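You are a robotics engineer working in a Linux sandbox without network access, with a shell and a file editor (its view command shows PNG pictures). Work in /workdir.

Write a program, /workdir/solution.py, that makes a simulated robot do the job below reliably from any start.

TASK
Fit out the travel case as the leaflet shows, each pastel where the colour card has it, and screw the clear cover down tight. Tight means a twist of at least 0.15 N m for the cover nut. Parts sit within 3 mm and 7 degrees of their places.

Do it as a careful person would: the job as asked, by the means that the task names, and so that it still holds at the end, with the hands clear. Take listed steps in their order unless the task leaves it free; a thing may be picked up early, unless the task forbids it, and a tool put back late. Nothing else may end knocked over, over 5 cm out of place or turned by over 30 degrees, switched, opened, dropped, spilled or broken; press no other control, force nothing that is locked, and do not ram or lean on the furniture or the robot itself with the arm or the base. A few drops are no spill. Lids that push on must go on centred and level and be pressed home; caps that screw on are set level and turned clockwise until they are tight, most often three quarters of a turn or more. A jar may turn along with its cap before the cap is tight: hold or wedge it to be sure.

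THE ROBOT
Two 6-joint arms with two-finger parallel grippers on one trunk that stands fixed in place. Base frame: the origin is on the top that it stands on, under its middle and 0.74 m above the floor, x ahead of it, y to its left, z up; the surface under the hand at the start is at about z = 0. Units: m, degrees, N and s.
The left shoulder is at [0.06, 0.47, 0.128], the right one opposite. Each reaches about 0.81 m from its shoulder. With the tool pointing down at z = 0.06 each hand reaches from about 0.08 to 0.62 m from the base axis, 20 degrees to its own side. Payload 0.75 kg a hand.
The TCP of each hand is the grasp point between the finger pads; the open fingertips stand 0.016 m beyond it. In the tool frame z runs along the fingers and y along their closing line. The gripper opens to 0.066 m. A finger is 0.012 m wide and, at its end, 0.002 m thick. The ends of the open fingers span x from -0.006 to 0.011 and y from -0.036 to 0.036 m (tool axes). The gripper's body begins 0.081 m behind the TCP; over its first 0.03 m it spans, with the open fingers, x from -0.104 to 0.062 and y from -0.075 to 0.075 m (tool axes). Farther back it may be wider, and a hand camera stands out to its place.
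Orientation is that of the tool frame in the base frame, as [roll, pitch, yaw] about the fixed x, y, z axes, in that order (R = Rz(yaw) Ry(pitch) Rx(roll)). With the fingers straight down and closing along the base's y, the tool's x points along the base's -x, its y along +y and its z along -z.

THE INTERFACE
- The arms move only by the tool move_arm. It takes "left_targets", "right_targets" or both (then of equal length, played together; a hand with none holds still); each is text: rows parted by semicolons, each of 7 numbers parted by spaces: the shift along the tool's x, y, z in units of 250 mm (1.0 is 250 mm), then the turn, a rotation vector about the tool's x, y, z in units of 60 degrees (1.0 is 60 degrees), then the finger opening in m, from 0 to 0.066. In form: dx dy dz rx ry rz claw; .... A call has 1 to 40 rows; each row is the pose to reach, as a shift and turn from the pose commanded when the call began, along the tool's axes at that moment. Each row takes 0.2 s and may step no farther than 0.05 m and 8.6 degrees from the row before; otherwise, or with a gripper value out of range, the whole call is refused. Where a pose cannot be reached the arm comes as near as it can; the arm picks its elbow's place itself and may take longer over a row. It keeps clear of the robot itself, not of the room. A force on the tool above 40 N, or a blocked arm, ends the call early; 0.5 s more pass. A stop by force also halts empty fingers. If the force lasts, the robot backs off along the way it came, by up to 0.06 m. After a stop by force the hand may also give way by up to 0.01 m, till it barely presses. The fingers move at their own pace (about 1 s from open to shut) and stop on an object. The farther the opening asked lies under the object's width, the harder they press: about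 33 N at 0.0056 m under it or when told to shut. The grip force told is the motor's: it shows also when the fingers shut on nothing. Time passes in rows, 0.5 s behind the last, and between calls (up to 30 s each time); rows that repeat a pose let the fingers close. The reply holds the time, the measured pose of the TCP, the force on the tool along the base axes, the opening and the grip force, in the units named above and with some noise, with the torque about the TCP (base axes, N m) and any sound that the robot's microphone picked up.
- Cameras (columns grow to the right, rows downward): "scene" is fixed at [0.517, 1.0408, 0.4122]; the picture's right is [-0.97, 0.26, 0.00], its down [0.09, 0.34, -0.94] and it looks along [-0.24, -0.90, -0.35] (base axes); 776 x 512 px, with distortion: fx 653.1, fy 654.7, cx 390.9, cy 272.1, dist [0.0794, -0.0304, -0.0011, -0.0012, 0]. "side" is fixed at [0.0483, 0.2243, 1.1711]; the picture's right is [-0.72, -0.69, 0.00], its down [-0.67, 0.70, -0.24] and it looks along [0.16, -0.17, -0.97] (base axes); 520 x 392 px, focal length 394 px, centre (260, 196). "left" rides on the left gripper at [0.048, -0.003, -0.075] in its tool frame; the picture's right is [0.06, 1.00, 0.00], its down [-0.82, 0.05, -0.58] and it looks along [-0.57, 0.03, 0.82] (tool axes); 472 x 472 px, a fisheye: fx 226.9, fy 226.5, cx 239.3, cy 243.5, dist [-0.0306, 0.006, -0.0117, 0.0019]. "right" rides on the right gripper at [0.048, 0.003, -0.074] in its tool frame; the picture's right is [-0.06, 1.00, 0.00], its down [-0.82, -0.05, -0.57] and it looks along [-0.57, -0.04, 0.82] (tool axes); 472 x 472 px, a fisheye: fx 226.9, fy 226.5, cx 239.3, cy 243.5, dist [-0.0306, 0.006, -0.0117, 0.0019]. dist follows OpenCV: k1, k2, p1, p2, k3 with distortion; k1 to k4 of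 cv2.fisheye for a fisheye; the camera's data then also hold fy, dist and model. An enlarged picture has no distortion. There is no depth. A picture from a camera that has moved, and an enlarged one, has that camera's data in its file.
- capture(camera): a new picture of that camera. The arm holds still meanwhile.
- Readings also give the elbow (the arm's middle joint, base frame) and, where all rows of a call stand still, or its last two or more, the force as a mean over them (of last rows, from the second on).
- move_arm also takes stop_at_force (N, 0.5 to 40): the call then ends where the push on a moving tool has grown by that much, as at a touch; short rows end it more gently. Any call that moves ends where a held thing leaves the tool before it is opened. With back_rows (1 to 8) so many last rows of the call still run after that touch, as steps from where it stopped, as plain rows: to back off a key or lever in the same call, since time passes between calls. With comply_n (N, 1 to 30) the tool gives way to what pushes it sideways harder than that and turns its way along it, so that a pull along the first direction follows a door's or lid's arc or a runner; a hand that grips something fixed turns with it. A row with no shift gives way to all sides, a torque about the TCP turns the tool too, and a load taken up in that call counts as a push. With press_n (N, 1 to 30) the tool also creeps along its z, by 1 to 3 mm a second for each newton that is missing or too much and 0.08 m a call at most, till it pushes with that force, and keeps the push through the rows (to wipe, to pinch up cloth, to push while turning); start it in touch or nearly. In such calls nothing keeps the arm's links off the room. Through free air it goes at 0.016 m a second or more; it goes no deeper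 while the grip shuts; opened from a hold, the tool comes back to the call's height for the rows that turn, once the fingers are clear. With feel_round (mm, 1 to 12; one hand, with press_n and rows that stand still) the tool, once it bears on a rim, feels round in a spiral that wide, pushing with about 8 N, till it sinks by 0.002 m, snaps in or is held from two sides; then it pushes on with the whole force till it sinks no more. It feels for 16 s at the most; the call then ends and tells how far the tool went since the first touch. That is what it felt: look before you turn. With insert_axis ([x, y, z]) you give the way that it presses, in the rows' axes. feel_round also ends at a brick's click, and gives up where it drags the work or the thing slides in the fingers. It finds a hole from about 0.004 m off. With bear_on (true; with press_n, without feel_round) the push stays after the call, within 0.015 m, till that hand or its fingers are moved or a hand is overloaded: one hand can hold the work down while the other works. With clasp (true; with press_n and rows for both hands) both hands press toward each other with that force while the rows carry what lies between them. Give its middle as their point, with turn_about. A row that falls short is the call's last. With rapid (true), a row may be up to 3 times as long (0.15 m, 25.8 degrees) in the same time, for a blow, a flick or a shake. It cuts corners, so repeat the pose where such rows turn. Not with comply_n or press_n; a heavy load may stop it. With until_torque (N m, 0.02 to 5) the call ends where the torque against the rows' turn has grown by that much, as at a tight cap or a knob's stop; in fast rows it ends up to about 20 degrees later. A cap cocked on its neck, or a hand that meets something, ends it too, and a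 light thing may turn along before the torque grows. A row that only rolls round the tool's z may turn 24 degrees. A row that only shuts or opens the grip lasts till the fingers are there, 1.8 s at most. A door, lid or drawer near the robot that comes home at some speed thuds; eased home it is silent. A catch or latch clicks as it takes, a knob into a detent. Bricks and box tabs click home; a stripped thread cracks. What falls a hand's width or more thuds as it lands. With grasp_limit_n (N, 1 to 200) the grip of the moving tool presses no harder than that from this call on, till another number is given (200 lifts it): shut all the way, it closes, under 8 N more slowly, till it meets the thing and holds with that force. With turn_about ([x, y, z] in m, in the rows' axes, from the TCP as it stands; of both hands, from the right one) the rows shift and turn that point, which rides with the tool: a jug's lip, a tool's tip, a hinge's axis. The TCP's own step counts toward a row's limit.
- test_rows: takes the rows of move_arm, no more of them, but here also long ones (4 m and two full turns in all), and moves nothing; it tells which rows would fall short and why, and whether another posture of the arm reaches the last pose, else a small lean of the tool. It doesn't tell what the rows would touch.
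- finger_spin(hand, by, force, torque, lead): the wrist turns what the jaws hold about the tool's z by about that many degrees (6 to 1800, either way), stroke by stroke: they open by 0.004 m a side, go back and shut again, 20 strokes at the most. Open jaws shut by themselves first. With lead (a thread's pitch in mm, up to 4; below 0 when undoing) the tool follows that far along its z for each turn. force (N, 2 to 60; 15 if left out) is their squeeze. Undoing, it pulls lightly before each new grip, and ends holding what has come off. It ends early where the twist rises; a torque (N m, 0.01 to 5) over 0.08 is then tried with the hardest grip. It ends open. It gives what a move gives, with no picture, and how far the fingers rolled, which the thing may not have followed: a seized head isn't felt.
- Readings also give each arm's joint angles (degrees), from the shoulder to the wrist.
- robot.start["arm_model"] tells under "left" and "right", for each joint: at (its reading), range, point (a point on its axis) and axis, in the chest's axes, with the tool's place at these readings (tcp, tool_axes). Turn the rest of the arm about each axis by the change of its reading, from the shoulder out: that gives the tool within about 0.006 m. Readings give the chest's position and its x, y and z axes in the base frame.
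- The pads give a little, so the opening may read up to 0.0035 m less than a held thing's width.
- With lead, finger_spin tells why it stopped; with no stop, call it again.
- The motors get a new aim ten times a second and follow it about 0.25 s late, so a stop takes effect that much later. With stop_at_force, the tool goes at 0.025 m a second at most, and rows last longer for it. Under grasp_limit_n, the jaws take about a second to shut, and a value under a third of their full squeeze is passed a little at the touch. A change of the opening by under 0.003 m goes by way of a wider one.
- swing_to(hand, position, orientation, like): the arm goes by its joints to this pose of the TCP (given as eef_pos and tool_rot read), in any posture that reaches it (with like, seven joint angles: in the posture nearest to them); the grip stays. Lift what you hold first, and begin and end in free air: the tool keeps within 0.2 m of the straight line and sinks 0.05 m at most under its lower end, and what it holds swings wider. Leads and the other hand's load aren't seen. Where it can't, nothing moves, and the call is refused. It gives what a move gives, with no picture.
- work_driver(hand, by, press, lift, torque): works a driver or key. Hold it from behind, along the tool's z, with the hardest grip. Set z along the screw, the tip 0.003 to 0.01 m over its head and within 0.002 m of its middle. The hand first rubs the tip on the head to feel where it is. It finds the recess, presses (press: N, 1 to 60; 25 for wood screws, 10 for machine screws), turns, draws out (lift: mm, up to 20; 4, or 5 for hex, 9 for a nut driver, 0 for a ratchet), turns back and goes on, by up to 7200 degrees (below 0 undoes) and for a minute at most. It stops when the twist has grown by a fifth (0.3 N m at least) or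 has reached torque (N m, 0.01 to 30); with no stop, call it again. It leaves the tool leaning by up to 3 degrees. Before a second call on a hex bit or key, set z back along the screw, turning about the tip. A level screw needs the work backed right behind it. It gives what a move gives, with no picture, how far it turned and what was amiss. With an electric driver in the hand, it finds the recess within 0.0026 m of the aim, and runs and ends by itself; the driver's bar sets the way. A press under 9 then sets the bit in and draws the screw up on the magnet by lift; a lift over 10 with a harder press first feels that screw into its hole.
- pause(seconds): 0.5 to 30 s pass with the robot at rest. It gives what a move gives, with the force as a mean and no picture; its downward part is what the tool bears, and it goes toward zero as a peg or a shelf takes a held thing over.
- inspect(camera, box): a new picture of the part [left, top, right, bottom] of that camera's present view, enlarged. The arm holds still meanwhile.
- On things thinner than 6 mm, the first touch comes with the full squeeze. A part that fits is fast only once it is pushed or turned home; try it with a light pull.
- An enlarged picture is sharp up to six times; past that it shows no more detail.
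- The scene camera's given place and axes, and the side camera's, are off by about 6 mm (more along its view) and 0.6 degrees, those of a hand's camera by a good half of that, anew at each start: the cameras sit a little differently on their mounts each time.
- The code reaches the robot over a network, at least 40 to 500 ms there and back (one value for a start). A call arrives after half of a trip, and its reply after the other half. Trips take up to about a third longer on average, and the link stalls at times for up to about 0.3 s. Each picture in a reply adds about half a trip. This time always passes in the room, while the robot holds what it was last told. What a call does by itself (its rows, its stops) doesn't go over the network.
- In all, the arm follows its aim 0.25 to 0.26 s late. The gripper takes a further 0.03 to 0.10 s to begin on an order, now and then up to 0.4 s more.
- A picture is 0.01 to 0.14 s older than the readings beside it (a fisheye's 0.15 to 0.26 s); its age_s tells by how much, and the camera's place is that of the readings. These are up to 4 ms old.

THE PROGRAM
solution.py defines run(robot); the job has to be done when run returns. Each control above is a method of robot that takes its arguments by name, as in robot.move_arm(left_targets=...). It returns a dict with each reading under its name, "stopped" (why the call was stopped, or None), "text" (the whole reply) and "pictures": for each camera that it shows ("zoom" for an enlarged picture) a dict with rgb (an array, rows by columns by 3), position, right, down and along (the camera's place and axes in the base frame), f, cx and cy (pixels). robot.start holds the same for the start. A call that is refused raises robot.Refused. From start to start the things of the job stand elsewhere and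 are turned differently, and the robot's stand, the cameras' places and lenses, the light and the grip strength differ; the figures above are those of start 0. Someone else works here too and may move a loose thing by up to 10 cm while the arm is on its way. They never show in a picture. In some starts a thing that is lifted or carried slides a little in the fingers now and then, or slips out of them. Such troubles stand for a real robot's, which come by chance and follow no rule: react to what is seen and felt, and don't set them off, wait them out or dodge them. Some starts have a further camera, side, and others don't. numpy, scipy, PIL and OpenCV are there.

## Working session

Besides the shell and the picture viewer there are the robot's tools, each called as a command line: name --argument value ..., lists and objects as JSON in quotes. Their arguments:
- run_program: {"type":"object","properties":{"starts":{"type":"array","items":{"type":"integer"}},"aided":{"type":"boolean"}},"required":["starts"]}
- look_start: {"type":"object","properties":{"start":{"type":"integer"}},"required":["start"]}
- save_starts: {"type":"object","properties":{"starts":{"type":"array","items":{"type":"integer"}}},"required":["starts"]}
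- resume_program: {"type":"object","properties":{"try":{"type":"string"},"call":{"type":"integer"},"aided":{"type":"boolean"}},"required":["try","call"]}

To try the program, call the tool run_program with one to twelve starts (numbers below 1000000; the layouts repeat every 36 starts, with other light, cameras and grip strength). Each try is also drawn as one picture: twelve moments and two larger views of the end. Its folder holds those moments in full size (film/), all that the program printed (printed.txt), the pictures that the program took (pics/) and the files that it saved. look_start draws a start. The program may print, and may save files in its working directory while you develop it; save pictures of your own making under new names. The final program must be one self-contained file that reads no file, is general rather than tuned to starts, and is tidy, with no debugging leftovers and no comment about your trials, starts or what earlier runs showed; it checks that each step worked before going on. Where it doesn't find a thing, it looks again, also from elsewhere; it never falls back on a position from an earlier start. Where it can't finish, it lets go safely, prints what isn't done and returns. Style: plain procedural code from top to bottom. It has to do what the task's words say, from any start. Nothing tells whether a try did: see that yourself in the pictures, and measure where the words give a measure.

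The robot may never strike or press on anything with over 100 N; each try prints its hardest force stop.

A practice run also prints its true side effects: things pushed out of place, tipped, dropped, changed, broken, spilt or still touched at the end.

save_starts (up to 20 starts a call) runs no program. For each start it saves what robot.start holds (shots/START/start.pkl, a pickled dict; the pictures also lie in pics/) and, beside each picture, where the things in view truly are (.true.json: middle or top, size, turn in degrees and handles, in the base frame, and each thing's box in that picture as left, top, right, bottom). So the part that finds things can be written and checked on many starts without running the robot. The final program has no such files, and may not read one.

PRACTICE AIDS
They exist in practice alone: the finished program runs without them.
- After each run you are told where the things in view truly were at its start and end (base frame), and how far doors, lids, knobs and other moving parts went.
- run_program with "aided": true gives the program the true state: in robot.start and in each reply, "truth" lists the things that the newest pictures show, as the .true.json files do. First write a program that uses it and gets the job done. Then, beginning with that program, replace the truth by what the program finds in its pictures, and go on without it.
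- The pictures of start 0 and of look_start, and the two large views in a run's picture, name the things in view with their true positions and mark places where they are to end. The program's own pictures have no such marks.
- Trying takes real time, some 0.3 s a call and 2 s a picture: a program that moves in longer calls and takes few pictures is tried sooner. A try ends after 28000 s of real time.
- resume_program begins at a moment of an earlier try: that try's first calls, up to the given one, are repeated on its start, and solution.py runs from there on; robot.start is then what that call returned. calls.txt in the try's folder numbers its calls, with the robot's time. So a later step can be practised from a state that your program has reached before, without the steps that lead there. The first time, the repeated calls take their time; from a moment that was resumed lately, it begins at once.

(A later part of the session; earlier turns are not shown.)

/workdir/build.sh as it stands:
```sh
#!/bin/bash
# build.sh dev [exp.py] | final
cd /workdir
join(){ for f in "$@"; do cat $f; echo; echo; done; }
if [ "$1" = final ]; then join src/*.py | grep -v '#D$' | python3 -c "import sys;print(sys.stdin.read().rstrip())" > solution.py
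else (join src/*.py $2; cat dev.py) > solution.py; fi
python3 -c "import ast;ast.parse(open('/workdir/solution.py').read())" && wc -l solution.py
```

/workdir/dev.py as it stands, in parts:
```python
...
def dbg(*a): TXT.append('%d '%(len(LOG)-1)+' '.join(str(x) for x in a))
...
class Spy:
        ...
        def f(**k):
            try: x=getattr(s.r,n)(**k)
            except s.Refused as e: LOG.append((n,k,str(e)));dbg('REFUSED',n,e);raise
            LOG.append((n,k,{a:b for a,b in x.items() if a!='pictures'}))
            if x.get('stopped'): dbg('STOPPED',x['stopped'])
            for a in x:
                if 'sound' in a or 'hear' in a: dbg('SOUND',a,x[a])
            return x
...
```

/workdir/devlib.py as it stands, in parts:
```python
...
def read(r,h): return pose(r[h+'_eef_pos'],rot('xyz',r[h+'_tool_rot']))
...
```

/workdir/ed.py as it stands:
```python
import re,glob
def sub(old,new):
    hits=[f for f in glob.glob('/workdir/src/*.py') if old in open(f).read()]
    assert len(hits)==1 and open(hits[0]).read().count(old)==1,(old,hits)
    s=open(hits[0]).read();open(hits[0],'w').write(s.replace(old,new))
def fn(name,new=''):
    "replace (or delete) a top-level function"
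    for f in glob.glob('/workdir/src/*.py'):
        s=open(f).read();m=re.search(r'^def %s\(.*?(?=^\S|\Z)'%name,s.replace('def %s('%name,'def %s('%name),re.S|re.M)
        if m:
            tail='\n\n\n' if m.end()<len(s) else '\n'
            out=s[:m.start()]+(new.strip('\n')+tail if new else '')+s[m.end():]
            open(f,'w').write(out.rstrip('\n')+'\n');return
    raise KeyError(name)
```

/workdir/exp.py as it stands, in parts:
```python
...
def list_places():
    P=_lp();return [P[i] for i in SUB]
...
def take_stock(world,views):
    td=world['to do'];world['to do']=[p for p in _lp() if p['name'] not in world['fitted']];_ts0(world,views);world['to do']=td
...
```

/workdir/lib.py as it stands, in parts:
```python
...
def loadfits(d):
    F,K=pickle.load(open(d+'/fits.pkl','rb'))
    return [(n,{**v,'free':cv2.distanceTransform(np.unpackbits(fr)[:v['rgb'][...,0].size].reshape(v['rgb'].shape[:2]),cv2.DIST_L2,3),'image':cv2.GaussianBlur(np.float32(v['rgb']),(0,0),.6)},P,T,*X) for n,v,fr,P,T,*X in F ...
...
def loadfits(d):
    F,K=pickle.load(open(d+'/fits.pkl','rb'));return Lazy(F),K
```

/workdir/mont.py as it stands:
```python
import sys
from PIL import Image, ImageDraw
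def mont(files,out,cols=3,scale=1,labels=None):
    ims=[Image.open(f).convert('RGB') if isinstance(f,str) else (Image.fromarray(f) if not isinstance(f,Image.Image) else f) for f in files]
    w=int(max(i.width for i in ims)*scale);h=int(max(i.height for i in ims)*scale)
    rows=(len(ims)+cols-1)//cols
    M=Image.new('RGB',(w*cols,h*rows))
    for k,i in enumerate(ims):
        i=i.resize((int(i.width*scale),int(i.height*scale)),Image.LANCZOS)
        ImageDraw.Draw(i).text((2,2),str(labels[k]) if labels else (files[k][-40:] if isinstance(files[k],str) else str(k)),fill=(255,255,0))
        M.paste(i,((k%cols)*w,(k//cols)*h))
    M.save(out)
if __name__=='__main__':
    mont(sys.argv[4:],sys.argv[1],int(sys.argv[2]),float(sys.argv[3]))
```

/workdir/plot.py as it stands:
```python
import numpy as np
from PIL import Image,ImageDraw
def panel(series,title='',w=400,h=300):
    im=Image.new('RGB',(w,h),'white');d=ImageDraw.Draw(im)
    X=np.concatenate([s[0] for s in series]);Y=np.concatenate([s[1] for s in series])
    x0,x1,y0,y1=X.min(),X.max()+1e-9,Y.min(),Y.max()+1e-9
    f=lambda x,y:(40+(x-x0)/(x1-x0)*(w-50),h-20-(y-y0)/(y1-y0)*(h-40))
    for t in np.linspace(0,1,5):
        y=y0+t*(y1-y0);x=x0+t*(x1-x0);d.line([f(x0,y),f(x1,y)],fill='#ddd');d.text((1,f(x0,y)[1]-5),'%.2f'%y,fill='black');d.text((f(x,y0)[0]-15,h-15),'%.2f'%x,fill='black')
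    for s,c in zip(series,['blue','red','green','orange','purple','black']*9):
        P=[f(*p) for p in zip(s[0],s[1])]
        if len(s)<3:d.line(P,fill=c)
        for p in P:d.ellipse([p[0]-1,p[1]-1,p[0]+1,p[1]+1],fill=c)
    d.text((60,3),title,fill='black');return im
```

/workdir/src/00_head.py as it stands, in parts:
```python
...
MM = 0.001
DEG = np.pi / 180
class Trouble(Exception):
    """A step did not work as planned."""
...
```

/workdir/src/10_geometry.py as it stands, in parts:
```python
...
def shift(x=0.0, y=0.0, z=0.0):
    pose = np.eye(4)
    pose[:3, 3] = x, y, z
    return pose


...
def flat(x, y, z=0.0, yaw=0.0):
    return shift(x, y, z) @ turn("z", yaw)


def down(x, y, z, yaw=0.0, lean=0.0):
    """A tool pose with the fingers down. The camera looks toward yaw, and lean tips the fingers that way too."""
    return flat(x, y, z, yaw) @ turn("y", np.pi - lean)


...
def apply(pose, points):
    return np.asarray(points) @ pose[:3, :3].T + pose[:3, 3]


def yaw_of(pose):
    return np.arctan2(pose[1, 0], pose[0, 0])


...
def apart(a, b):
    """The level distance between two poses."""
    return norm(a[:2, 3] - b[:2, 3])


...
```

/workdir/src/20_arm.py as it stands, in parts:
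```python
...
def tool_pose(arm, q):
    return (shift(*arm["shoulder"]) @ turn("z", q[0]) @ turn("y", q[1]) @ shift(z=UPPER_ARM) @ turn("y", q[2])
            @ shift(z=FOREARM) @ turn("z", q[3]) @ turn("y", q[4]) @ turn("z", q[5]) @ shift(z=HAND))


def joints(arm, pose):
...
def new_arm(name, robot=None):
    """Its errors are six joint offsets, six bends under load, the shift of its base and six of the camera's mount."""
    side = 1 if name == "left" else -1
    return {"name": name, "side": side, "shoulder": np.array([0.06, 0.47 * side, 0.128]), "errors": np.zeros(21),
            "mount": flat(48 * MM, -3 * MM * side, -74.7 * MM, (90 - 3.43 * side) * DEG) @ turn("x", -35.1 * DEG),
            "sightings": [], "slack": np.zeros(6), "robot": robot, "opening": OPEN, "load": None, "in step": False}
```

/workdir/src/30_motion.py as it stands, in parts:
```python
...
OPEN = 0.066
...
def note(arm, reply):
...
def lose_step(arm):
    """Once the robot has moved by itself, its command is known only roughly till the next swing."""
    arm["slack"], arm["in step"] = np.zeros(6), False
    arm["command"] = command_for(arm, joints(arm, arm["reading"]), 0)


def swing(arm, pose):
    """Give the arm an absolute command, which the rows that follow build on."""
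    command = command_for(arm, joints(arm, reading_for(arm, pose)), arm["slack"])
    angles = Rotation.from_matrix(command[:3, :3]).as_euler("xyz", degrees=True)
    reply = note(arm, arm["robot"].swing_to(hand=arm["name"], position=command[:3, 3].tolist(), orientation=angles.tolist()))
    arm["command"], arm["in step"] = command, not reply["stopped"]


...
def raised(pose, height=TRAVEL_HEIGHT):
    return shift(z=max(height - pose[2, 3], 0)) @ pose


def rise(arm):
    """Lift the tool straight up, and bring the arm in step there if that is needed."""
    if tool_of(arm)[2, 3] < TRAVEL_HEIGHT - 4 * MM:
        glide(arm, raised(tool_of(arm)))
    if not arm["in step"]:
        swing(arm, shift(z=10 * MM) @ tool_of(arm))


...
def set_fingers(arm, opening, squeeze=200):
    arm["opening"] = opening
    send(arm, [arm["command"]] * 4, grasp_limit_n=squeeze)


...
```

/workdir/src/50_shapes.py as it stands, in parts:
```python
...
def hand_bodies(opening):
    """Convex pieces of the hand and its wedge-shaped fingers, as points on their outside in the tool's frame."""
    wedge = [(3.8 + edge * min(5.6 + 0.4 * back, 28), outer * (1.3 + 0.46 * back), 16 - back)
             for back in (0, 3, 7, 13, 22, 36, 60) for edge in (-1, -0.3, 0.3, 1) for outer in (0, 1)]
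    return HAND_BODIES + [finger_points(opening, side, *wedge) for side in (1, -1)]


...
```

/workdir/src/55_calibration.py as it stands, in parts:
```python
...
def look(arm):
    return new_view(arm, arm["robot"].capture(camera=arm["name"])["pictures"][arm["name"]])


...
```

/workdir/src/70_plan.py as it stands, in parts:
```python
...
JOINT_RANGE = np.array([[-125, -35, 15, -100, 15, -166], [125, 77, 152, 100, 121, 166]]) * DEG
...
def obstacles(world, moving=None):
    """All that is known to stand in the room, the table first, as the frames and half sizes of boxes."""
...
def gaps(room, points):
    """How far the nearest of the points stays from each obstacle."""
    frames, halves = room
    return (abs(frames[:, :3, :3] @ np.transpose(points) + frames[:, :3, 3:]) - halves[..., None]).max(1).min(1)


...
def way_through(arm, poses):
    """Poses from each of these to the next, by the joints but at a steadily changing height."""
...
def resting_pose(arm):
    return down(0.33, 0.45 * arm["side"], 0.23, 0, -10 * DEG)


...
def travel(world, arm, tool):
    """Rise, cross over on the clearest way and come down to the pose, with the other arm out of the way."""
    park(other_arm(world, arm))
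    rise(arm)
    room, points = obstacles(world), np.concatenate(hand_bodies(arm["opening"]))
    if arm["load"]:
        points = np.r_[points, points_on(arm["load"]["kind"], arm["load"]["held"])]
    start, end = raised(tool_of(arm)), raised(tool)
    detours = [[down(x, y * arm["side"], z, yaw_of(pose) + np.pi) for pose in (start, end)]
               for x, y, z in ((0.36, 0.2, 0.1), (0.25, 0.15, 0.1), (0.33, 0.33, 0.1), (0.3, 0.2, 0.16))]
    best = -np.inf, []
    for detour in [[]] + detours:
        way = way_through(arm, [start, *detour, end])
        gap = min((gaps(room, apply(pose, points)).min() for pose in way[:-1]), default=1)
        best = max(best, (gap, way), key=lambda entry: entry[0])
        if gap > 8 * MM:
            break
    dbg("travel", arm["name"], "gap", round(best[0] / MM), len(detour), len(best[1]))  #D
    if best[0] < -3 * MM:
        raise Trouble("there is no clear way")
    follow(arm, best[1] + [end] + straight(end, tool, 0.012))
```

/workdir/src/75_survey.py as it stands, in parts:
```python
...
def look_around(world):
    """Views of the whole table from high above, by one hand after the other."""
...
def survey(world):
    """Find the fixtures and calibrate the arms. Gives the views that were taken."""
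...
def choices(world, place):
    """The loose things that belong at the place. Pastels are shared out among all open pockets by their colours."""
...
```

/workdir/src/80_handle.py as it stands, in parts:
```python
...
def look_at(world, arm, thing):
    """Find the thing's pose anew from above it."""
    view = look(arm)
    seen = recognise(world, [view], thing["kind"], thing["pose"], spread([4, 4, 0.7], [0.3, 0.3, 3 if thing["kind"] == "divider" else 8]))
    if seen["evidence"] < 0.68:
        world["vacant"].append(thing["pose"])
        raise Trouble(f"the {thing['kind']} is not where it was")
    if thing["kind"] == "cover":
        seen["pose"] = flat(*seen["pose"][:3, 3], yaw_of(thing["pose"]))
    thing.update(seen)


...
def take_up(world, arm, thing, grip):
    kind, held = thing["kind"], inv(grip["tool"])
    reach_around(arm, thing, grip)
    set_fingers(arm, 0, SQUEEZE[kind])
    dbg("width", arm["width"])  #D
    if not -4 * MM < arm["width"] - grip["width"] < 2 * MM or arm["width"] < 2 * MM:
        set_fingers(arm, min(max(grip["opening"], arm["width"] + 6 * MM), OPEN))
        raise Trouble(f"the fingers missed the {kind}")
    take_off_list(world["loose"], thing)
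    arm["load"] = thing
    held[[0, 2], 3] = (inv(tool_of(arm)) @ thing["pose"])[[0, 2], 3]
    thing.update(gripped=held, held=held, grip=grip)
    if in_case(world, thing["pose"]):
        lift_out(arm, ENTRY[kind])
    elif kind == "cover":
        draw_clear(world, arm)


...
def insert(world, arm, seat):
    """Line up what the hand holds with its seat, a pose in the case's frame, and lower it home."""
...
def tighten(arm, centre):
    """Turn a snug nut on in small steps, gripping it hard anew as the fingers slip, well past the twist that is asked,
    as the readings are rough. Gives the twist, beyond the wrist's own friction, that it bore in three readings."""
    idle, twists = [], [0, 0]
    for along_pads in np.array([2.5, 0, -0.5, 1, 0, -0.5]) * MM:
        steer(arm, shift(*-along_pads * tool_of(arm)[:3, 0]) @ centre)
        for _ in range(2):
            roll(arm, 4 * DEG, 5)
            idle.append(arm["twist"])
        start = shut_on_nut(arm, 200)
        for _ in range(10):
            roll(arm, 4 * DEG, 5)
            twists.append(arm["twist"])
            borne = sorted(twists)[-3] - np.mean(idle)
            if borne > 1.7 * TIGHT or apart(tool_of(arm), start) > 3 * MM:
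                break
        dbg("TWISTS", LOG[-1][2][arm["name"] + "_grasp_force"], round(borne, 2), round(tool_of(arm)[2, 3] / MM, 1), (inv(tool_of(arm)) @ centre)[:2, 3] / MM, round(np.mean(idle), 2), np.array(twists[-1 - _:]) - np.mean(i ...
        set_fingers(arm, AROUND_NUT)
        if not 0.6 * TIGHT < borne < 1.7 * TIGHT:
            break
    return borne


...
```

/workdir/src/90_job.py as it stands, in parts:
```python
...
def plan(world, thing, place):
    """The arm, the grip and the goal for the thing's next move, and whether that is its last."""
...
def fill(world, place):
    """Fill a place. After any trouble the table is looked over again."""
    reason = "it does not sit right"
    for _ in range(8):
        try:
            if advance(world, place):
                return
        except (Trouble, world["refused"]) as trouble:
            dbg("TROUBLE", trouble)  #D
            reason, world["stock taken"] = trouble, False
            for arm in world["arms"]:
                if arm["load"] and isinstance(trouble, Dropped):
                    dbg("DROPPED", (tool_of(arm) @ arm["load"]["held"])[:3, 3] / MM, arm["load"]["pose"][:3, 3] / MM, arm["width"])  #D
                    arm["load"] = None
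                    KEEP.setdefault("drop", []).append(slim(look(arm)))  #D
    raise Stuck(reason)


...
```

View /workdir/v/a.png

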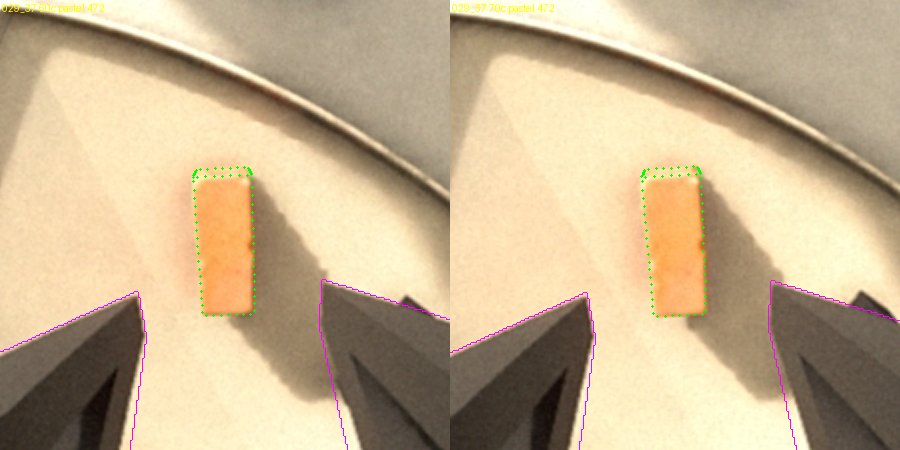

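```bash
cd /workdir && grep -H "evidence" runs/02[345]_start*/dbg.txt -A1 | tr -s ' ' | awk '/evidence/{e=$3;l=$0;next} /TROUBLE the/{print "REJ",l;next}' | sort | cut -c1-90; cat lib.py | head -40; cat > t25.py <<'EOF'
from lib import *
F,K=loadfits('runs/029_start40');del F
world=K['stock'][2][0];arm=world['arms'][0];place=world['to do'][0]
thing=choices(world,place)[0];print(place['name'],thing['pose'][:3,3],yaw_of(thing['pose'])/DEG)
a,grip,goal,last=plan(world,thing,place);print(a['name'],joints(a,thing['pose']@grip['tool'])/DEG,joints(a,goal@grip['tool'])/DEG)
world['loose']=[t for t in world['loose'] if t is not thing]
room=obstacles(world);pts=np.concatenate(hand_bodies(0))
start,end=raised(thing['pose']@grip['tool']),raised(goal@grip['tool'])
print(start)
def show(way): print([(int(gaps(room,apply(p,pts)).argmin()),round(gaps(room,apply(p,pts)).min()/MM)) for p in way][:14])
show([shift(z=z)@thing['pose']@grip['tool'] for z in np.arange(0,.07,.01)])
for d in [[]]+[[down(x,y,z,yaw_of(p)+np.pi) for p in(start,end)] for x,y,z in((0.36,0.2,0.1),(0.25,0.15,0.1),(0.33,0.33,0.1),(0.3,0.2,0.16))]: show(way_through(a,[start,*d,end]))
i=gaps(room,apply(start,pts)).argmin();print(inv(room[0][i])[:3,3],room[1][i])
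EOF
python3 t25.py
```

```text
REJ runs/023_start11/dbg.txt:181 evidence 0.39 [1.02 1.08 1.06]
REJ runs/023_start14/dbg.txt:146 evidence 0.52 [0.46 0.59 0.76]
REJ runs/023_start14/dbg.txt:182 evidence 0.25 [0.85 0.86 0.86]
REJ runs/023_start14/dbg.txt:218 evidence 0.25 [0.85 0.84 0.85]
REJ runs/023_start14/dbg.txt:254 evidence 0.19 [0.87 0.86 0.87]
REJ runs/023_start32/dbg.txt:168 evidence 0 None
REJ runs/023_start32/dbg.txt:312 evidence 0 None
REJ runs/023_start7/dbg.txt:282 evidence 0.27 [1.01 1.02 1.02]
REJ runs/024_start15/dbg.txt:730 evidence -3.28 [2.38 2.4 2.68]
REJ runs/024_start2/dbg.txt:932 evidence -1.83 [0.64 1.28 2.64]
REJ runs/024_start27/dbg.txt:643 evidence -0.6 [1.67 0.9 2. ]
REJ runs/024_start3/dbg.txt:1019 evidence 0.2 [1.03 1.04 1.04]
REJ runs/024_start5/dbg.txt:1406 evidence 0 None
REJ runs/024_start8/dbg.txt:1033 evidence 0 None
REJ runs/024_start8/dbg.txt:1069 evidence 0 None
REJ runs/024_start8/dbg.txt:1105 evidence 0 None
REJ runs/024_start8/dbg.txt:1141 evidence 0 None
REJ runs/024_start8/dbg.txt:1177 evidence 0 None
REJ runs/024_start8/dbg.txt:997 evidence 0 None
REJ runs/025_start31/dbg.txt:87 evidence 0 None
REJ runs/025_start32/dbg.txt:94 evidence 0 None
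REJ runs/025_start4/dbg.txt:291 evidence 0.41 [0.76 0.67 0.47]
REJ runs/025_start8/dbg.txt:89 evidence 0 None
import pickle,sys,glob,time,os
sys.path.insert(0,'/workdir')
for _f in sorted(glob.glob('/workdir/src/*.py')): exec(compile(open(_f).read(),_f,'exec'))
from plot import panel
from mont import mont
np.set_printoptions(precision=2,suppress=True,linewidth=200)
U=np.array([1e3]*3+[180/np.pi]*3)
def overlay(view,items,z=2,crop=None):
    im=cv2.resize(view['rgb'],None,fx=z,fy=z,interpolation=cv2.INTER_CUBIC)
    fr=cv2.resize(view['free'],None,fx=z,fy=z)>0.5
    im[fr^ndimage.binary_erosion(fr)]=(255,0,255)
    for (pts),c in zip(items,[(0,255,0),(255,0,0),(0,255,255),(255,255,0)]*20):
        for u in (project(view,pts)+.5)*z:
            if 0<=u[0]<im.shape[1] and 0<=u[1]<im.shape[0]: im[int(u[1]),int(u[0])]=c
    if crop is not None:
        c=(project(view,np.array([crop[0]]))[0]+.5)*z;return cv2.getRectSubPix(im,(crop[1],crop[1]),(float(int(c[0]))+.5,float(int(c[1]))+.5))
    return im
def shp(view,shape,pose): return apply(pose,shape(eye_in(view,pose))[:,:3])
def rd(r,h):
    T=shift(*r[h+'_eef_pos']);T[:3,:3]=Rotation.from_euler('xyz',r[h+'_tool_rot'],degrees=True).as_matrix();return T
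def dbg(*a):
    if VERB[0]: print(*a)
VERB=[0];DBG=[]
def dbg_fit(name,views,shape,fit,expected):
    DBG.append((views[-1],fit,shape));dbg('fit',name,fit['count'],round(fit['share'],2),untwist(inv(expected)@fit['pose'])*U)
def loadfits(d):
    F,K=pickle.load(open(d+'/fits.pkl','rb'))
    return [(n,{**v,'free':cv2.distanceTransform(np.unpackbits(fr)[:v['rgb'][...,0].size].reshape(v['rgb'].shape[:2]),cv2.DIST_L2,3),'image':cv2.GaussianBlur(np.float32(v['rgb']),(0,0),.6)},P,T,*X) for n,v,fr,P,T,*X in F],K
def ray(v,u):
    x,y=(u[0]-v['cx'])/v['f'],(u[1]-v['cy'])/v.get('fy',v['f'])
    if v.get('model')=='fisheye': x,y=cv2.fisheye.undistortPoints(np.array([[[x,y]]],float),np.eye(3),np.array(v['dist'],float))[0,0]
    d=v['camera'][:3,:3]@[x,y,1];return v['camera'][:3,3],d/norm(d)
def tri(obs):
    R=[ray(v,u) for v,u in obs];A=[np.eye(3)-np.outer(d,d) for o,d in R];P=np.linalg.solve(sum(A),sum(a@o for a,(o,d) in zip(A,R)));return P,[round(norm(a@(P-o))*1e3,2) for a,(o,d) in zip(A,R)]
def onz(v,u,z):
    o,d=ray(v,u);return o+d*(z-o[2])/d[2]
def fat(w,v):
    a=w['arms'][v['hand']=='right'];a['reading'],a['width']=v['reading'],v['opening'];return new_view(a,v,v['aim'])
def loadworld(s):
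    d=sorted(glob.glob('/workdir/runs/01[56]_start%d'%s))[0];_,K=pickle.load(open(d+'/fits.pkl','rb'));w=K['world']
pastel 2 of bay 3 [-0.   0.1  0. ] 104.74068067365417
left [-99.74  24.96 101.87  -0.    53.16 155.52] [-52.31  37.64  79.32  -0.    63.05  38.52]
[[ 0.25 -0.97 -0.   -0.  ]
 [-0.97 -0.25  0.    0.11]
 [-0.    0.   -1.    0.09]
 [ 0.    0.    0.    1.  ]]
[(61, 6), (61, 6), (61, 6), (61, 6), (61, 6), (61, 6), (61, 6), (61, 6)]
[(61, 0), (61, -2), (61, -12), (61, -15), (61, -5), (61, -1), (61, -6), (61, 13), (61, 32), (61, 21), (61, 11), (61, 14), (61, 27), (61, 39)]
[(61, 4), (61, 3), (61, -2), (61, -7), (61, -12), (61, -9), (61, -2), (61, -1), (61, -4), (61, -4), (61, 12), (61, 20), (61, 6), (61, -6)]
[(61, 5), (61, 5), (61, 1), (61, -4), (61, -8), (61, -11), (61, -7), (61, 0), (61, -3), (61, -3), (61, -6), (61, 3), (61, 13), (61, 0)]
[(61, 5), (61, 6), (61, 4), (61, 0), (61, -3), (61, 2), (61, 12), (61, 13), (61, 13), (61, 13), (61, 30), (60, 43), (61, 33), (61, 23)]
[(61, 5), (61, 4), (61, 1), (61, -4), (61, -8), (61, -8), (61, -2), (61, 0), (61, 2), (61, -1), (61, 3), (61, 18), (61, 15), (61, 3)]
[-0.09  0.    0.45] [0.12 0.03 0.45]
```

```bash
cd /workdir && cat > t26.py <<'EOF'
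from lib import *
F,K=loadfits('runs/029_start40');del F
world=K['stock'][2][0];del K;place=world['to do'][0]
thing=choices(world,place)[0];world['loose']=[thing]
rng=np.random.default_rng(0)
def old(a,x,y,z,p): return down(x,y*a['side'],z,yaw_of(p)+np.pi)
def new(a,x,y,z,p):
    q,l=joints(a,down(x,y*a['side'],z)),joints(a,p);q[5]=np.clip(l[5]+q[0]-l[0],*JOINT_RANGE[:,5]);return tool_pose(a,q)
P=((0.36,0.2,0.1),(0.25,0.15,0.1),(0.33,0.33,0.1),(0.3,0.2,0.16))
out=[]
while len(out)<70:
    p=rng.uniform([-.03,-.2],[.14,.2])
    if norm(p)<.09 or (p[0]<.03 and abs(p[1])<.09): continue
    thing['pose']=flat(*p,0,rng.uniform(0,6.3))
    try: a,grip,goal,last=plan(world,thing,place)
    except Trouble as e: print(p,e);out.append([0,0,0]);continue
    room=obstacles(world,thing);pts=np.concatenate(hand_bodies(.04))
    start,end=raised(thing['pose']@grip['tool']),raised(goal@grip['tool'])
    g=lambda d:min(gaps(room,apply(q,pts)).min() for q in way_through(a,[start,*d,end]))/MM
    r=[g([])]+[max(g([f(a,*w,q) for q in(start,end)]) for w in P) for f in(old,new)]
    out.append(r)
    if max(r[:2])<3 or max(r[0],r[2])<3: print(p,a['name'],last,'at start',round(gaps(room,apply(start,pts)).min()/MM),np.round(r))
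EOF
time python3 t26.py
```

```text
[-0.01  0.09] left True at start 8 [-29.  -2.  -2.]
real	0m33.915s
user	0m33.949s
sys	0m0.136s
```

```bash
cd /workdir && python3 - <<'EOF'
s=open('t26.py').read()
s=s.replace("p=rng.uniform([-.03,-.2],[.14,.2])","p=rng.uniform([-.03,-.115],[.05,.115])").replace("len(out)<70","len(out)<50")
s=s.replace("    out.append(r)\n","    r+=[g([f(a,.13,.24,.1,q) for q in(start,end)]) for f in(old,new)];out.append(r)\n")
open('t26.py','w').write(s)
EOF
python3 t26.py
```

```text
[-0.01 -0.09] right True at start 7 [-29.  -1.  -1.  12.  12.]
[-0.01  0.1 ] left True at start 11 [-20.  -1.   6.  21.  20.]
[0.03 0.1 ] left False at start -3 [-27.  -3.  -3.   8.   9.]
[-0.02  0.11] left True at start 4 [-28.   3.   3.  16.  16.]
[-0.01 -0.1 ] right False at start -5 [-30. -11. -10.  -0.  -0.]
```

```bash
cd /workdir && cat > /tmp/e.py <<'EOF'
import sys; sys.path.insert(0,'/workdir')
from ed import *
sub('(0.33, 0.33, 0.1), (0.3, 0.2, 0.16))]','(0.33, 0.33, 0.1), (0.3, 0.2, 0.16), (0.13, 0.24, 0.1))]')
sub('seen["evidence"] < 0.68','seen["evidence"] < 0.55')
sub('''        raise Trouble(f"the fingers missed the {kind}")''','''        world["vacant"].append(thing["pose"])
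        raise Trouble(f"the fingers missed the {kind}")''')
sub('for _ in range(8):\n        try:\n            if advance','for _ in range(10):\n        try:\n            if advance')
EOF
python3 /tmp/e.py; rm -rf old/src_after029; cp -r src old/src_after029
cat > exp3.py <<'EOF'
def run(robot):
    world = {"arms": [new_arm(name, robot) for name in ("left", "right")], "to do": list_places(), "fitted": {}, "vacant": [], "refused": robot.Refused}
    for arm in world["arms"]: note(arm, robot.start);lose_step(arm)
    for arm in world["arms"][::-1]: swing(arm, resting_pose(arm))
    take_stock(world, survey(world))
    for place in world['to do'][:3]:
        thing = min(choices(world, place), key=lambda thing: apart(thing["pose"], world["case"] @ place["seat"]))
        arm, grip, goal, last = plan(world, thing, place)
        arm["opening"] = .04
        try:
            travel(world, arm, raised(thing["pose"] @ grip["approach"], 0.075));look_at(world, arm, thing);take_up(world, arm, thing, grip)
            rise(arm);arm['load']=None;set_fingers(arm,.009);set_fingers(arm,OPEN);look(arm)
        except Trouble as e: dbg('TROUBLE',e)
    take_stock(world,look_around(world))
EOF
./build.sh dev exp3.py; cat src/55_calibration.py | sed -n 1,50p
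```

```text
1572 solution.py
# ---------------------------------------------------------------- views and calibration

def posed(view):
    """The view with its camera placed by the arm's present calibration, and with the fingers masked."""
    arm = view["arm"]
    tool = true_pose(arm, view["reading"])
    view = {**view, "tool": tool, "camera": tool @ camera_mount(arm) @ view["aim"], "free": view["field"]}
    return masked(view, [apply(tool, body) for body in finger_bodies(view["opening"])])


def new_view(arm, picture, aim=np.eye(4)):
    rgb = np.ascontiguousarray(picture["rgb"])
    rows, columns = np.indices(rgb.shape[:2])
    field = np.pad(np.ones_like(rows)[1:-1, 1:-1], 1) > 0
    if picture.get("model") == "fisheye":
        field &= (np.hypot(columns - picture["cx"], rows - picture["cy"]) < 1.04 * picture["f"]) & (rows < 0.87 * len(rgb))
    return posed({**picture, "rgb": rgb, "image": cv2.GaussianBlur(np.float32(rgb), (0, 0), 0.6), "field": field,
                  "arm": arm, "reading": arm["reading"], "opening": arm["width"], "aim": aim})


def look(arm):
    return new_view(arm, arm["robot"].capture(camera=arm["name"])["pictures"][arm["name"]])


def look_closely(view, point, radius):
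    """An enlarged view of what lies within the radius of a point, while the arm still stands as for the view."""
    arm, size = view["arm"], len(view["rgb"])
    half = int(np.clip(view["f"] * radius / norm(point - view["camera"][:3, 3]), 30, 150))
    x, y = (int(value) for value in np.clip(project(view, point), half, size - 1 - half))
    picture = arm["robot"].inspect(camera=arm["name"], box=[x - half, y - half, x + half, y + half])["pictures"]["zoom"]
    wide, narrow = (Rotation.from_matrix(np.c_[shot["right"], shot["down"], shot["along"]]) for shot in (view, picture))
    return new_view(arm, picture, twist([0, 0, 0, *(wide.inv() * narrow).as_rotvec()]))


def from_above(view, xs, ys, z):
    """The picture laid out on a level grid (rows along x, columns along y), and where it shows the grid."""
    points = np.stack(np.broadcast_arrays(xs[:, None], ys[None], z), -1)
    pixels = project(view, points)
    return sample(view["image"], pixels), sample(view["free"], pixels) > 2


def calibrate_mount(arm, views):
    """Find where the camera sits on the hand, from the outline of the open fingers."""
    view = {**views[0], "image": np.mean([view["image"] for view in views], 0), "camera": arm["mount"], "free": views[0]["field"]}
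    fit = fit_pose([masked(view, [])], lambda eye: finger_edges(view["opening"]), np.eye(4), spread(4, 0.4), (30, 8))
    arm["mount"] = inv(fit["pose"]) @ arm["mount"]


def rough_case(view):
    """How well, and at which pose, the view shows something as dark and as large as the case."""
```

run_program --starts '[0,2,4]' --aided true

```text
start 0: the program ran to its end; ended at 235 s after 124 calls; force stops 0; side effects: none; picture: runs/031_start0/film.png
truly, at the start (base frame, m): case divider middle [0.196, 0.1, 0.015], turned 0.0 degrees; case divider middle [0.23, 0.1, 0.015], turned 0.0 degrees; case divider middle [0.264, 0.1, 0.015], turned 0.0 degrees; yellow half stick middle [0.561, 0.019, 0.008], turned 74.0 degrees; orange half stick middle [0.168, -0.309, 0.008], turned -111.0 degrees; red half stick middle [0.49, -0.204, 0.008], turned -102.0 degrees; pink half stick middle [0.494, -0.292, 0.008], turned -10.0 degrees; purple half stick middle [0.143, 0.161, 0.008], turned 84.0 degrees; blue half stick middle [0.325, -0.266, 0.012], turned -77.0 degrees; teal half stick middle [0.496, -0.099, 0.008], turned -132.0 degrees; green half stick middle [0.397, -0.412, 0.008], turned 96.0 degrees; brown half stick middle [0.132, -0.104, 0.008], turned 31.0 degrees; white half stick middle [0.243, -0.042, 0.008], turned 173.0 degrees; grey half stick middle [0.397, -0.294, 0.012], turned 73.0 degrees; black half stick middle [0.182, -0.178, 0.008], turned 30.0 degrees; clear case cover middle [0.294, 0.458, 0.011], turned -86.0 degrees
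truly, at the end (base frame, m): case divider middle [0.163, 0.108, 0.003], turned 166.0 degrees; case divider middle [0.234, 0.105, 0.015], turned 11.0 degrees; case divider middle [0.264, 0.102, 0.015], turned 0.0 degrees; yellow half stick middle [0.561, 0.019, 0.008], turned 74.0 degrees; orange half stick middle [0.168, -0.309, 0.008], turned -111.0 degrees; red half stick middle [0.49, -0.204, 0.008], turned -102.0 degrees; pink half stick middle [0.494, -0.292, 0.008], turned -10.0 degrees; purple half stick middle [0.143, 0.161, 0.008], turned 84.0 degrees; blue half stick middle [0.325, -0.266, 0.012], turned -77.0 degrees; teal half stick middle [0.496, -0.099, 0.008], turned -132.0 degrees; green half stick middle [0.397, -0.412, 0.008], turned 96.0 degrees; brown half stick middle [0.132, -0.104, 0.008], turned 31.0 degrees; white half stick middle [0.243, -0.042, 0.008], turned 173.0 degrees; grey half stick middle [0.397, -0.294, 0.012], turned 73.0 degrees; black half stick middle [0.182, -0.178, 0.008], turned 30.0 degrees; clear case cover middle [0.294, 0.458, 0.011], turned -86.0 degrees

start 2: the program ran to its end; ended at 246 s after 125 calls; force stops 0; side effects: none; picture: runs/031_start2/film.png
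truly, at the start (base frame, m): case divider middle [0.196, 0.0, 0.015], turned 0.0 degrees; case divider middle [0.23, 0.0, 0.015], turned 0.0 degrees; case divider middle [0.264, 0.0, 0.015], turned 0.0 degrees; yellow half stick middle [0.492, -0.309, 0.008], turned 21.0 degrees; orange half stick middle [0.311, -0.373, 0.012], turned 59.0 degrees; red half stick middle [0.126, -0.102, 0.008], turned 1.0 degrees; pink half stick middle [0.353, -0.494, 0.008], turned 165.0 degrees; purple half stick middle [0.261, -0.304, 0.012], turned 171.0 degrees; blue half stick middle [0.109, -0.266, 0.008], turned -2.0 degrees; teal half stick middle [0.274, -0.218, 0.012], turned 115.0 degrees; green half stick middle [0.335, -0.202, 0.012], turned -180.0 degrees; brown half stick middle [0.216, -0.492, 0.008], turned 133.0 degrees; white half stick middle [0.068, -0.097, 0.008], turned 120.0 degrees; grey half stick middle [0.563, -0.45, 0.008], turned 123.0 degrees; black half stick middle [0.492, -0.244, 0.008], turned -44.0 degrees; clear case cover middle [0.326, 0.388, 0.011], turned -169.0 degrees
truly, at the end (base frame, m): case divider middle [0.196, 0.001, 0.015], turned 0.0 degrees; case divider middle [0.237, -0.003, 0.017], turned -11.0 degrees; case divider middle [0.261, 0.0, 0.015], turned -171.0 degrees; yellow half stick middle [0.492, -0.309, 0.008], turned 21.0 degrees; orange half stick middle [0.311, -0.373, 0.012], turned 59.0 degrees; red half stick middle [0.126, -0.102, 0.008], turned 1.0 degrees; pink half stick middle [0.353, -0.494, 0.008], turned 165.0 degrees; purple half stick middle [0.261, -0.304, 0.012], turned 171.0 degrees; blue half stick middle [0.109, -0.266, 0.008], turned -2.0 degrees; teal half stick middle [0.274, -0.218,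 0.012], turned 115.0 degrees; green half stick middle [0.335, -0.202, 0.012], turned -180.0 degrees; brown half stick middle [0.216, -0.492, 0.008], turned 133.0 degrees; white half stick middle [0.068, -0.097, 0.008], turned 120.0 degrees; grey half stick middle [0.563, -0.45, 0.008], turned 123.0 degrees; black half stick middle [0.492, -0.244, 0.008], turned -44.0 degrees; clear case cover middle [0.326, 0.388, 0.011], turned -169.0 degrees

start 4: the program ran to its end; ended at 216 s after 114 calls; force stops 0; side effects: none; picture: runs/031_start4/film.png
truly, at the start (base frame, m): case divider middle [0.146, 0.15, 0.015], turned 0.0 degrees; case divider middle [0.18, 0.15, 0.015], turned 0.0 degrees; case divider middle [0.214, 0.15, 0.015], turned 0.0 degrees; yellow half stick middle [0.14, 0.048, 0.008], turned 91.0 degrees; orange half stick middle [0.436, -0.124, 0.008], turned 1.0 degrees; red half stick middle [0.213, -0.188, 0.012], turned 85.0 degrees; pink half stick middle [0.086, -0.164, 0.008], turned 136.0 degrees; purple half stick middle [0.074, 0.033, 0.008], turned 79.0 degrees; blue half stick middle [0.588, -0.254, 0.008], turned 130.0 degrees; teal half stick middle [0.346, -0.027, 0.008], turned 0.0 degrees; green half stick middle [-0.005, 0.1, 0.008], turned -74.0 degrees; brown half stick middle [0.236, -0.353, 0.008], turned -47.0 degrees; white half stick middle [0.366, -0.348, 0.008], turned 175.0 degrees; grey half stick middle [0.173, -0.165, 0.008], turned -89.0 degrees; black half stick middle [0.221, -0.118, 0.012], turned 142.0 degrees; clear case cover middle [0.276, 0.482, 0.011], turned -2.0 degrees
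truly, at the end (base frame, m): case divider middle [0.146, 0.15, 0.015], turned 0.0 degrees; case divider middle [0.179, 0.148, 0.015], turned 0.0 degrees; case divider middle [0.214, 0.158, 0.019], turned 0.0 degrees; yellow half stick middle [0.14, 0.048, 0.008], turned 91.0 degrees; orange half stick middle [0.436, -0.124, 0.008], turned 1.0 degrees; red half stick middle [0.213, -0.188, 0.012], turned 85.0 degrees; pink half stick middle [0.086, -0.164, 0.008], turned 136.0 degrees; purple half stick middle [0.074, 0.033, 0.008], turned 79.0 degrees; blue half stick middle [0.588, -0.254, 0.008], turned 130.0 degrees; teal half stick middle [0.346, -0.027, 0.008], turned 0.0 degrees; green half stick middle [-0.005, 0.1, 0.008], turned -74.0 degrees; brown half stick middle [0.236, -0.353, 0.008], turned -47.0 degrees; white half stick middle [0.366, -0.348, 0.008], turned 175.0 degrees; grey half stick middle [0.173, -0.165, 0.008], turned -89.0 degrees; black half stick middle [0.221, -0.118, 0.012], turned 142.0 degrees; clear case cover middle [0.276, 0.482, 0.011], turned -2.0 degrees
```

```bash
cd /workdir && ls && wc -l src/* && cat build.sh && cat src/90_job.py
```

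```text
CL.pkl
CO.pkl
DV.pkl
FI.pkl
PV.pkl
SV.pkl
TR.pkl
TV.pkl
TW.pkl
V3.pkl
W.pkl
WW.pkl
build.sh
cl.py
dev.py
devlib.py
e1.py
ed.py
exp.py
exp2.py
exp3.py
exphead.py
fing.py
keys.py
kin.py
lib.py
lw.py
mont.py
mounts.pkl
old
pics
plot.py
runs
sd.sh
sf.py
shots
solution.py
src
start0
sum.sh
t1.py
t10.py
t11.py
t12.py
t13.py
t14.py
t15.py
t16.py
t17.py
t18.py
t19.py
t2.py
t20.py
t21.py
t22.py
t23.py
t24.py
t25.py
t26.py
t3.py
t4.py
t5.py
t6.py
t7.py
t8.py
tr.py
v
vis0.py
   28 src/00_head.py
   61 src/10_geometry.py
   51 src/20_arm.py
  179 src/30_motion.py
  140 src/40_vision.py
  116 src/50_shapes.py
   93 src/55_calibration.py
  241 src/60_find.py
  162 src/70_plan.py
   73 src/75_survey.py
  245 src/80_handle.py
  107 src/90_job.py
 1496 total
#!/bin/bash
# build.sh dev [exp.py] | final
cd /workdir
join(){ for f in "$@"; do cat $f; echo; echo; done; }
if [ "$1" = final ]; then join src/*.py | grep -v '#D$' | python3 -c "import sys;print(sys.stdin.read().rstrip())" > solution.py
else (join src/*.py $2; cat dev.py) > solution.py; fi
python3 -c "import ast;ast.parse(open('/workdir/solution.py').read())" && wc -l solution.py
# ---------------------------------------------------------------- the job

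def list_places():
    """The places to fill, in the leaflet's order, with their poses in the case's frame."""
    places = [{"kind": "divider", "name": f"divider {k + 1}", "seat": flat(0, y, SLOT_FLOOR)} for k, y in enumerate(SLOT_Y)]
    places += [{"kind": "pastel", "name": f"pastel {k % 3 + 1} of bay {k // 3 + 1}", "seat": flat(x, y, POCKET_FLOOR, np.pi / 2), "field": k}
               for k, (y, x) in enumerate(itertools.product(BAY_Y, ROW_X))]
    places += [{"kind": "cover", "name": "the cover", "seat": flat(0, 0, CASE_TOP, np.pi / 2)}]
    return places + [{"kind": "nut", "name": f"nut {k + 1}", "seat": flat(0, y, CASE_TOP + SIZE["cover"][2])} for k, y in enumerate(STUD_Y)]


def plan(world, thing, place):
    """The arm, the grip and the goal for the thing's next move, and whether that is its last."""
    room, kind = obstacles(world, thing), thing["kind"]
    goals = [world["case"] @ place["seat"] @ turn("z", yaw * DEG) for yaw in range(0, 360, 30 if kind == "nut" else 180)]
    firsts, lasts = holds(world, room, kind, thing["pose"]), holds(world, room, kind, goals[0])
    direct = direct_move(room, [hold for hold in firsts if hold[2]["fits"]], goals)
    by_table = move_by_table(room, firsts, [hold for hold in lasts if hold[2]["fits"]]) if direct[0] > 3 else [np.inf]
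    dbg("PLAN", place["name"], round(direct[0], 1), round(by_table[0], 1))  #D
    if min(direct[0], by_table[0]) == np.inf:
        raise Trouble(f"no grip takes the {kind} to its place")
    return (*direct[1:], True) if direct[0] < by_table[0] + 2.5 else (*by_table[1:], False)


def check_seat(world, arm, thing, seat):
    """Tells whether the thing sits at its place. If it doesn't, it stays among the loose things."""
    off, tilt = look_at_seat(world, arm, thing, seat)
    return norm(off) < 2.6 * MM and norm(tilt) < 5.5 * DEG


def advance(world, place):
    """Move the part for this place once. Tells whether it is home now."""
    for arm in world["arms"]:
        if arm["load"]:
            lay_down(world, arm, arm["load"]["pose"])
    if not world["stock taken"] or not choices(world, place):
        take_stock(world, look_around(world))
    if not choices(world, place):
        raise Trouble("it is nowhere in sight")
    thing = min(choices(world, place), key=lambda thing: apart(thing["pose"], world["case"] @ place["seat"]))
    arm, grip, goal, last = plan(world, thing, place)
    arm["opening"] = max(grip["opening"], 0.04)
    travel(world, arm, raised(thing["pose"] @ grip["approach"], 0.075))
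    if not in_case(world, thing["pose"]):
        look_at(world, arm, thing)
    if all(other is not thing for other in choices(world, place)):
        return False
    take_up(world, arm, thing, grip)
    if not last:
        lay_down(world, arm, goal)
        return False
    seat = inv(world["case"]) @ goal
    insert(world, arm, seat)
    if thing["kind"] == "nut":
        if not screw_down(world, arm, seat):
            print(f"Not done for certain: {place['name']} is on its stud, but may not be tight.")
    else:
        let_go(world, arm)
        if not check_seat(world, arm, thing, seat):
            dbg("TROUBLE not seated")  #D
            return False
    corners = points_on(MARK[thing["kind"]], place["seat"])
    world["fitted"][place["name"]] = np.r_[np.c_[corners.min(0) - MM, corners.max(0) + MM].ravel(), 0][None]
    take_off_list(world["loose"], thing)
    return True


def fill(world, place):
    """Fill a place. After any trouble the table is looked over again."""
    reason = "it does not sit right"
    for _ in range(10):
        try:
            if advance(world, place):
                return
        except (Trouble, world["refused"]) as trouble:
            dbg("TROUBLE", trouble)  #D
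            reason, world["stock taken"] = trouble, False
            for arm in world["arms"]:
                if arm["load"] and isinstance(trouble, Dropped):
                    dbg("DROPPED", (tool_of(arm) @ arm["load"]["held"])[:3, 3] / MM, arm["load"]["pose"][:3, 3] / MM, arm["width"])  #D
                    arm["load"] = None
                    KEEP.setdefault("drop", []).append(slim(look(arm)))  #D
    raise Stuck(reason)


def run(robot):
    world = {"arms": [new_arm(name, robot) for name in ("left", "right")], "to do": list_places(), "fitted": {}, "vacant": [],
             "refused": robot.Refused}
    for arm in world["arms"]:
        note(arm, robot.start)
        lose_step(arm)
    try:
        for arm in world["arms"][::-1]:
            swing(arm, resting_pose(arm))
        take_stock(world, survey(world))
        while world["to do"]:
            fill(world, world["to do"][0])
            world["to do"].pop(0)
    except (Trouble, Stuck, robot.Refused) as trouble:
        print(f"Stopped: {trouble}. Not done: {', '.join(place['name'] for place in world['to do'])}.")
    for arm in world["arms"]:
        try:
            if arm["load"]:
                lay_down(world, arm, arm["load"]["pose"])
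            park(arm)
        except (Trouble, robot.Refused) as trouble:
            print(f"The {arm['name']} hand could not get clear: {trouble}.")
```

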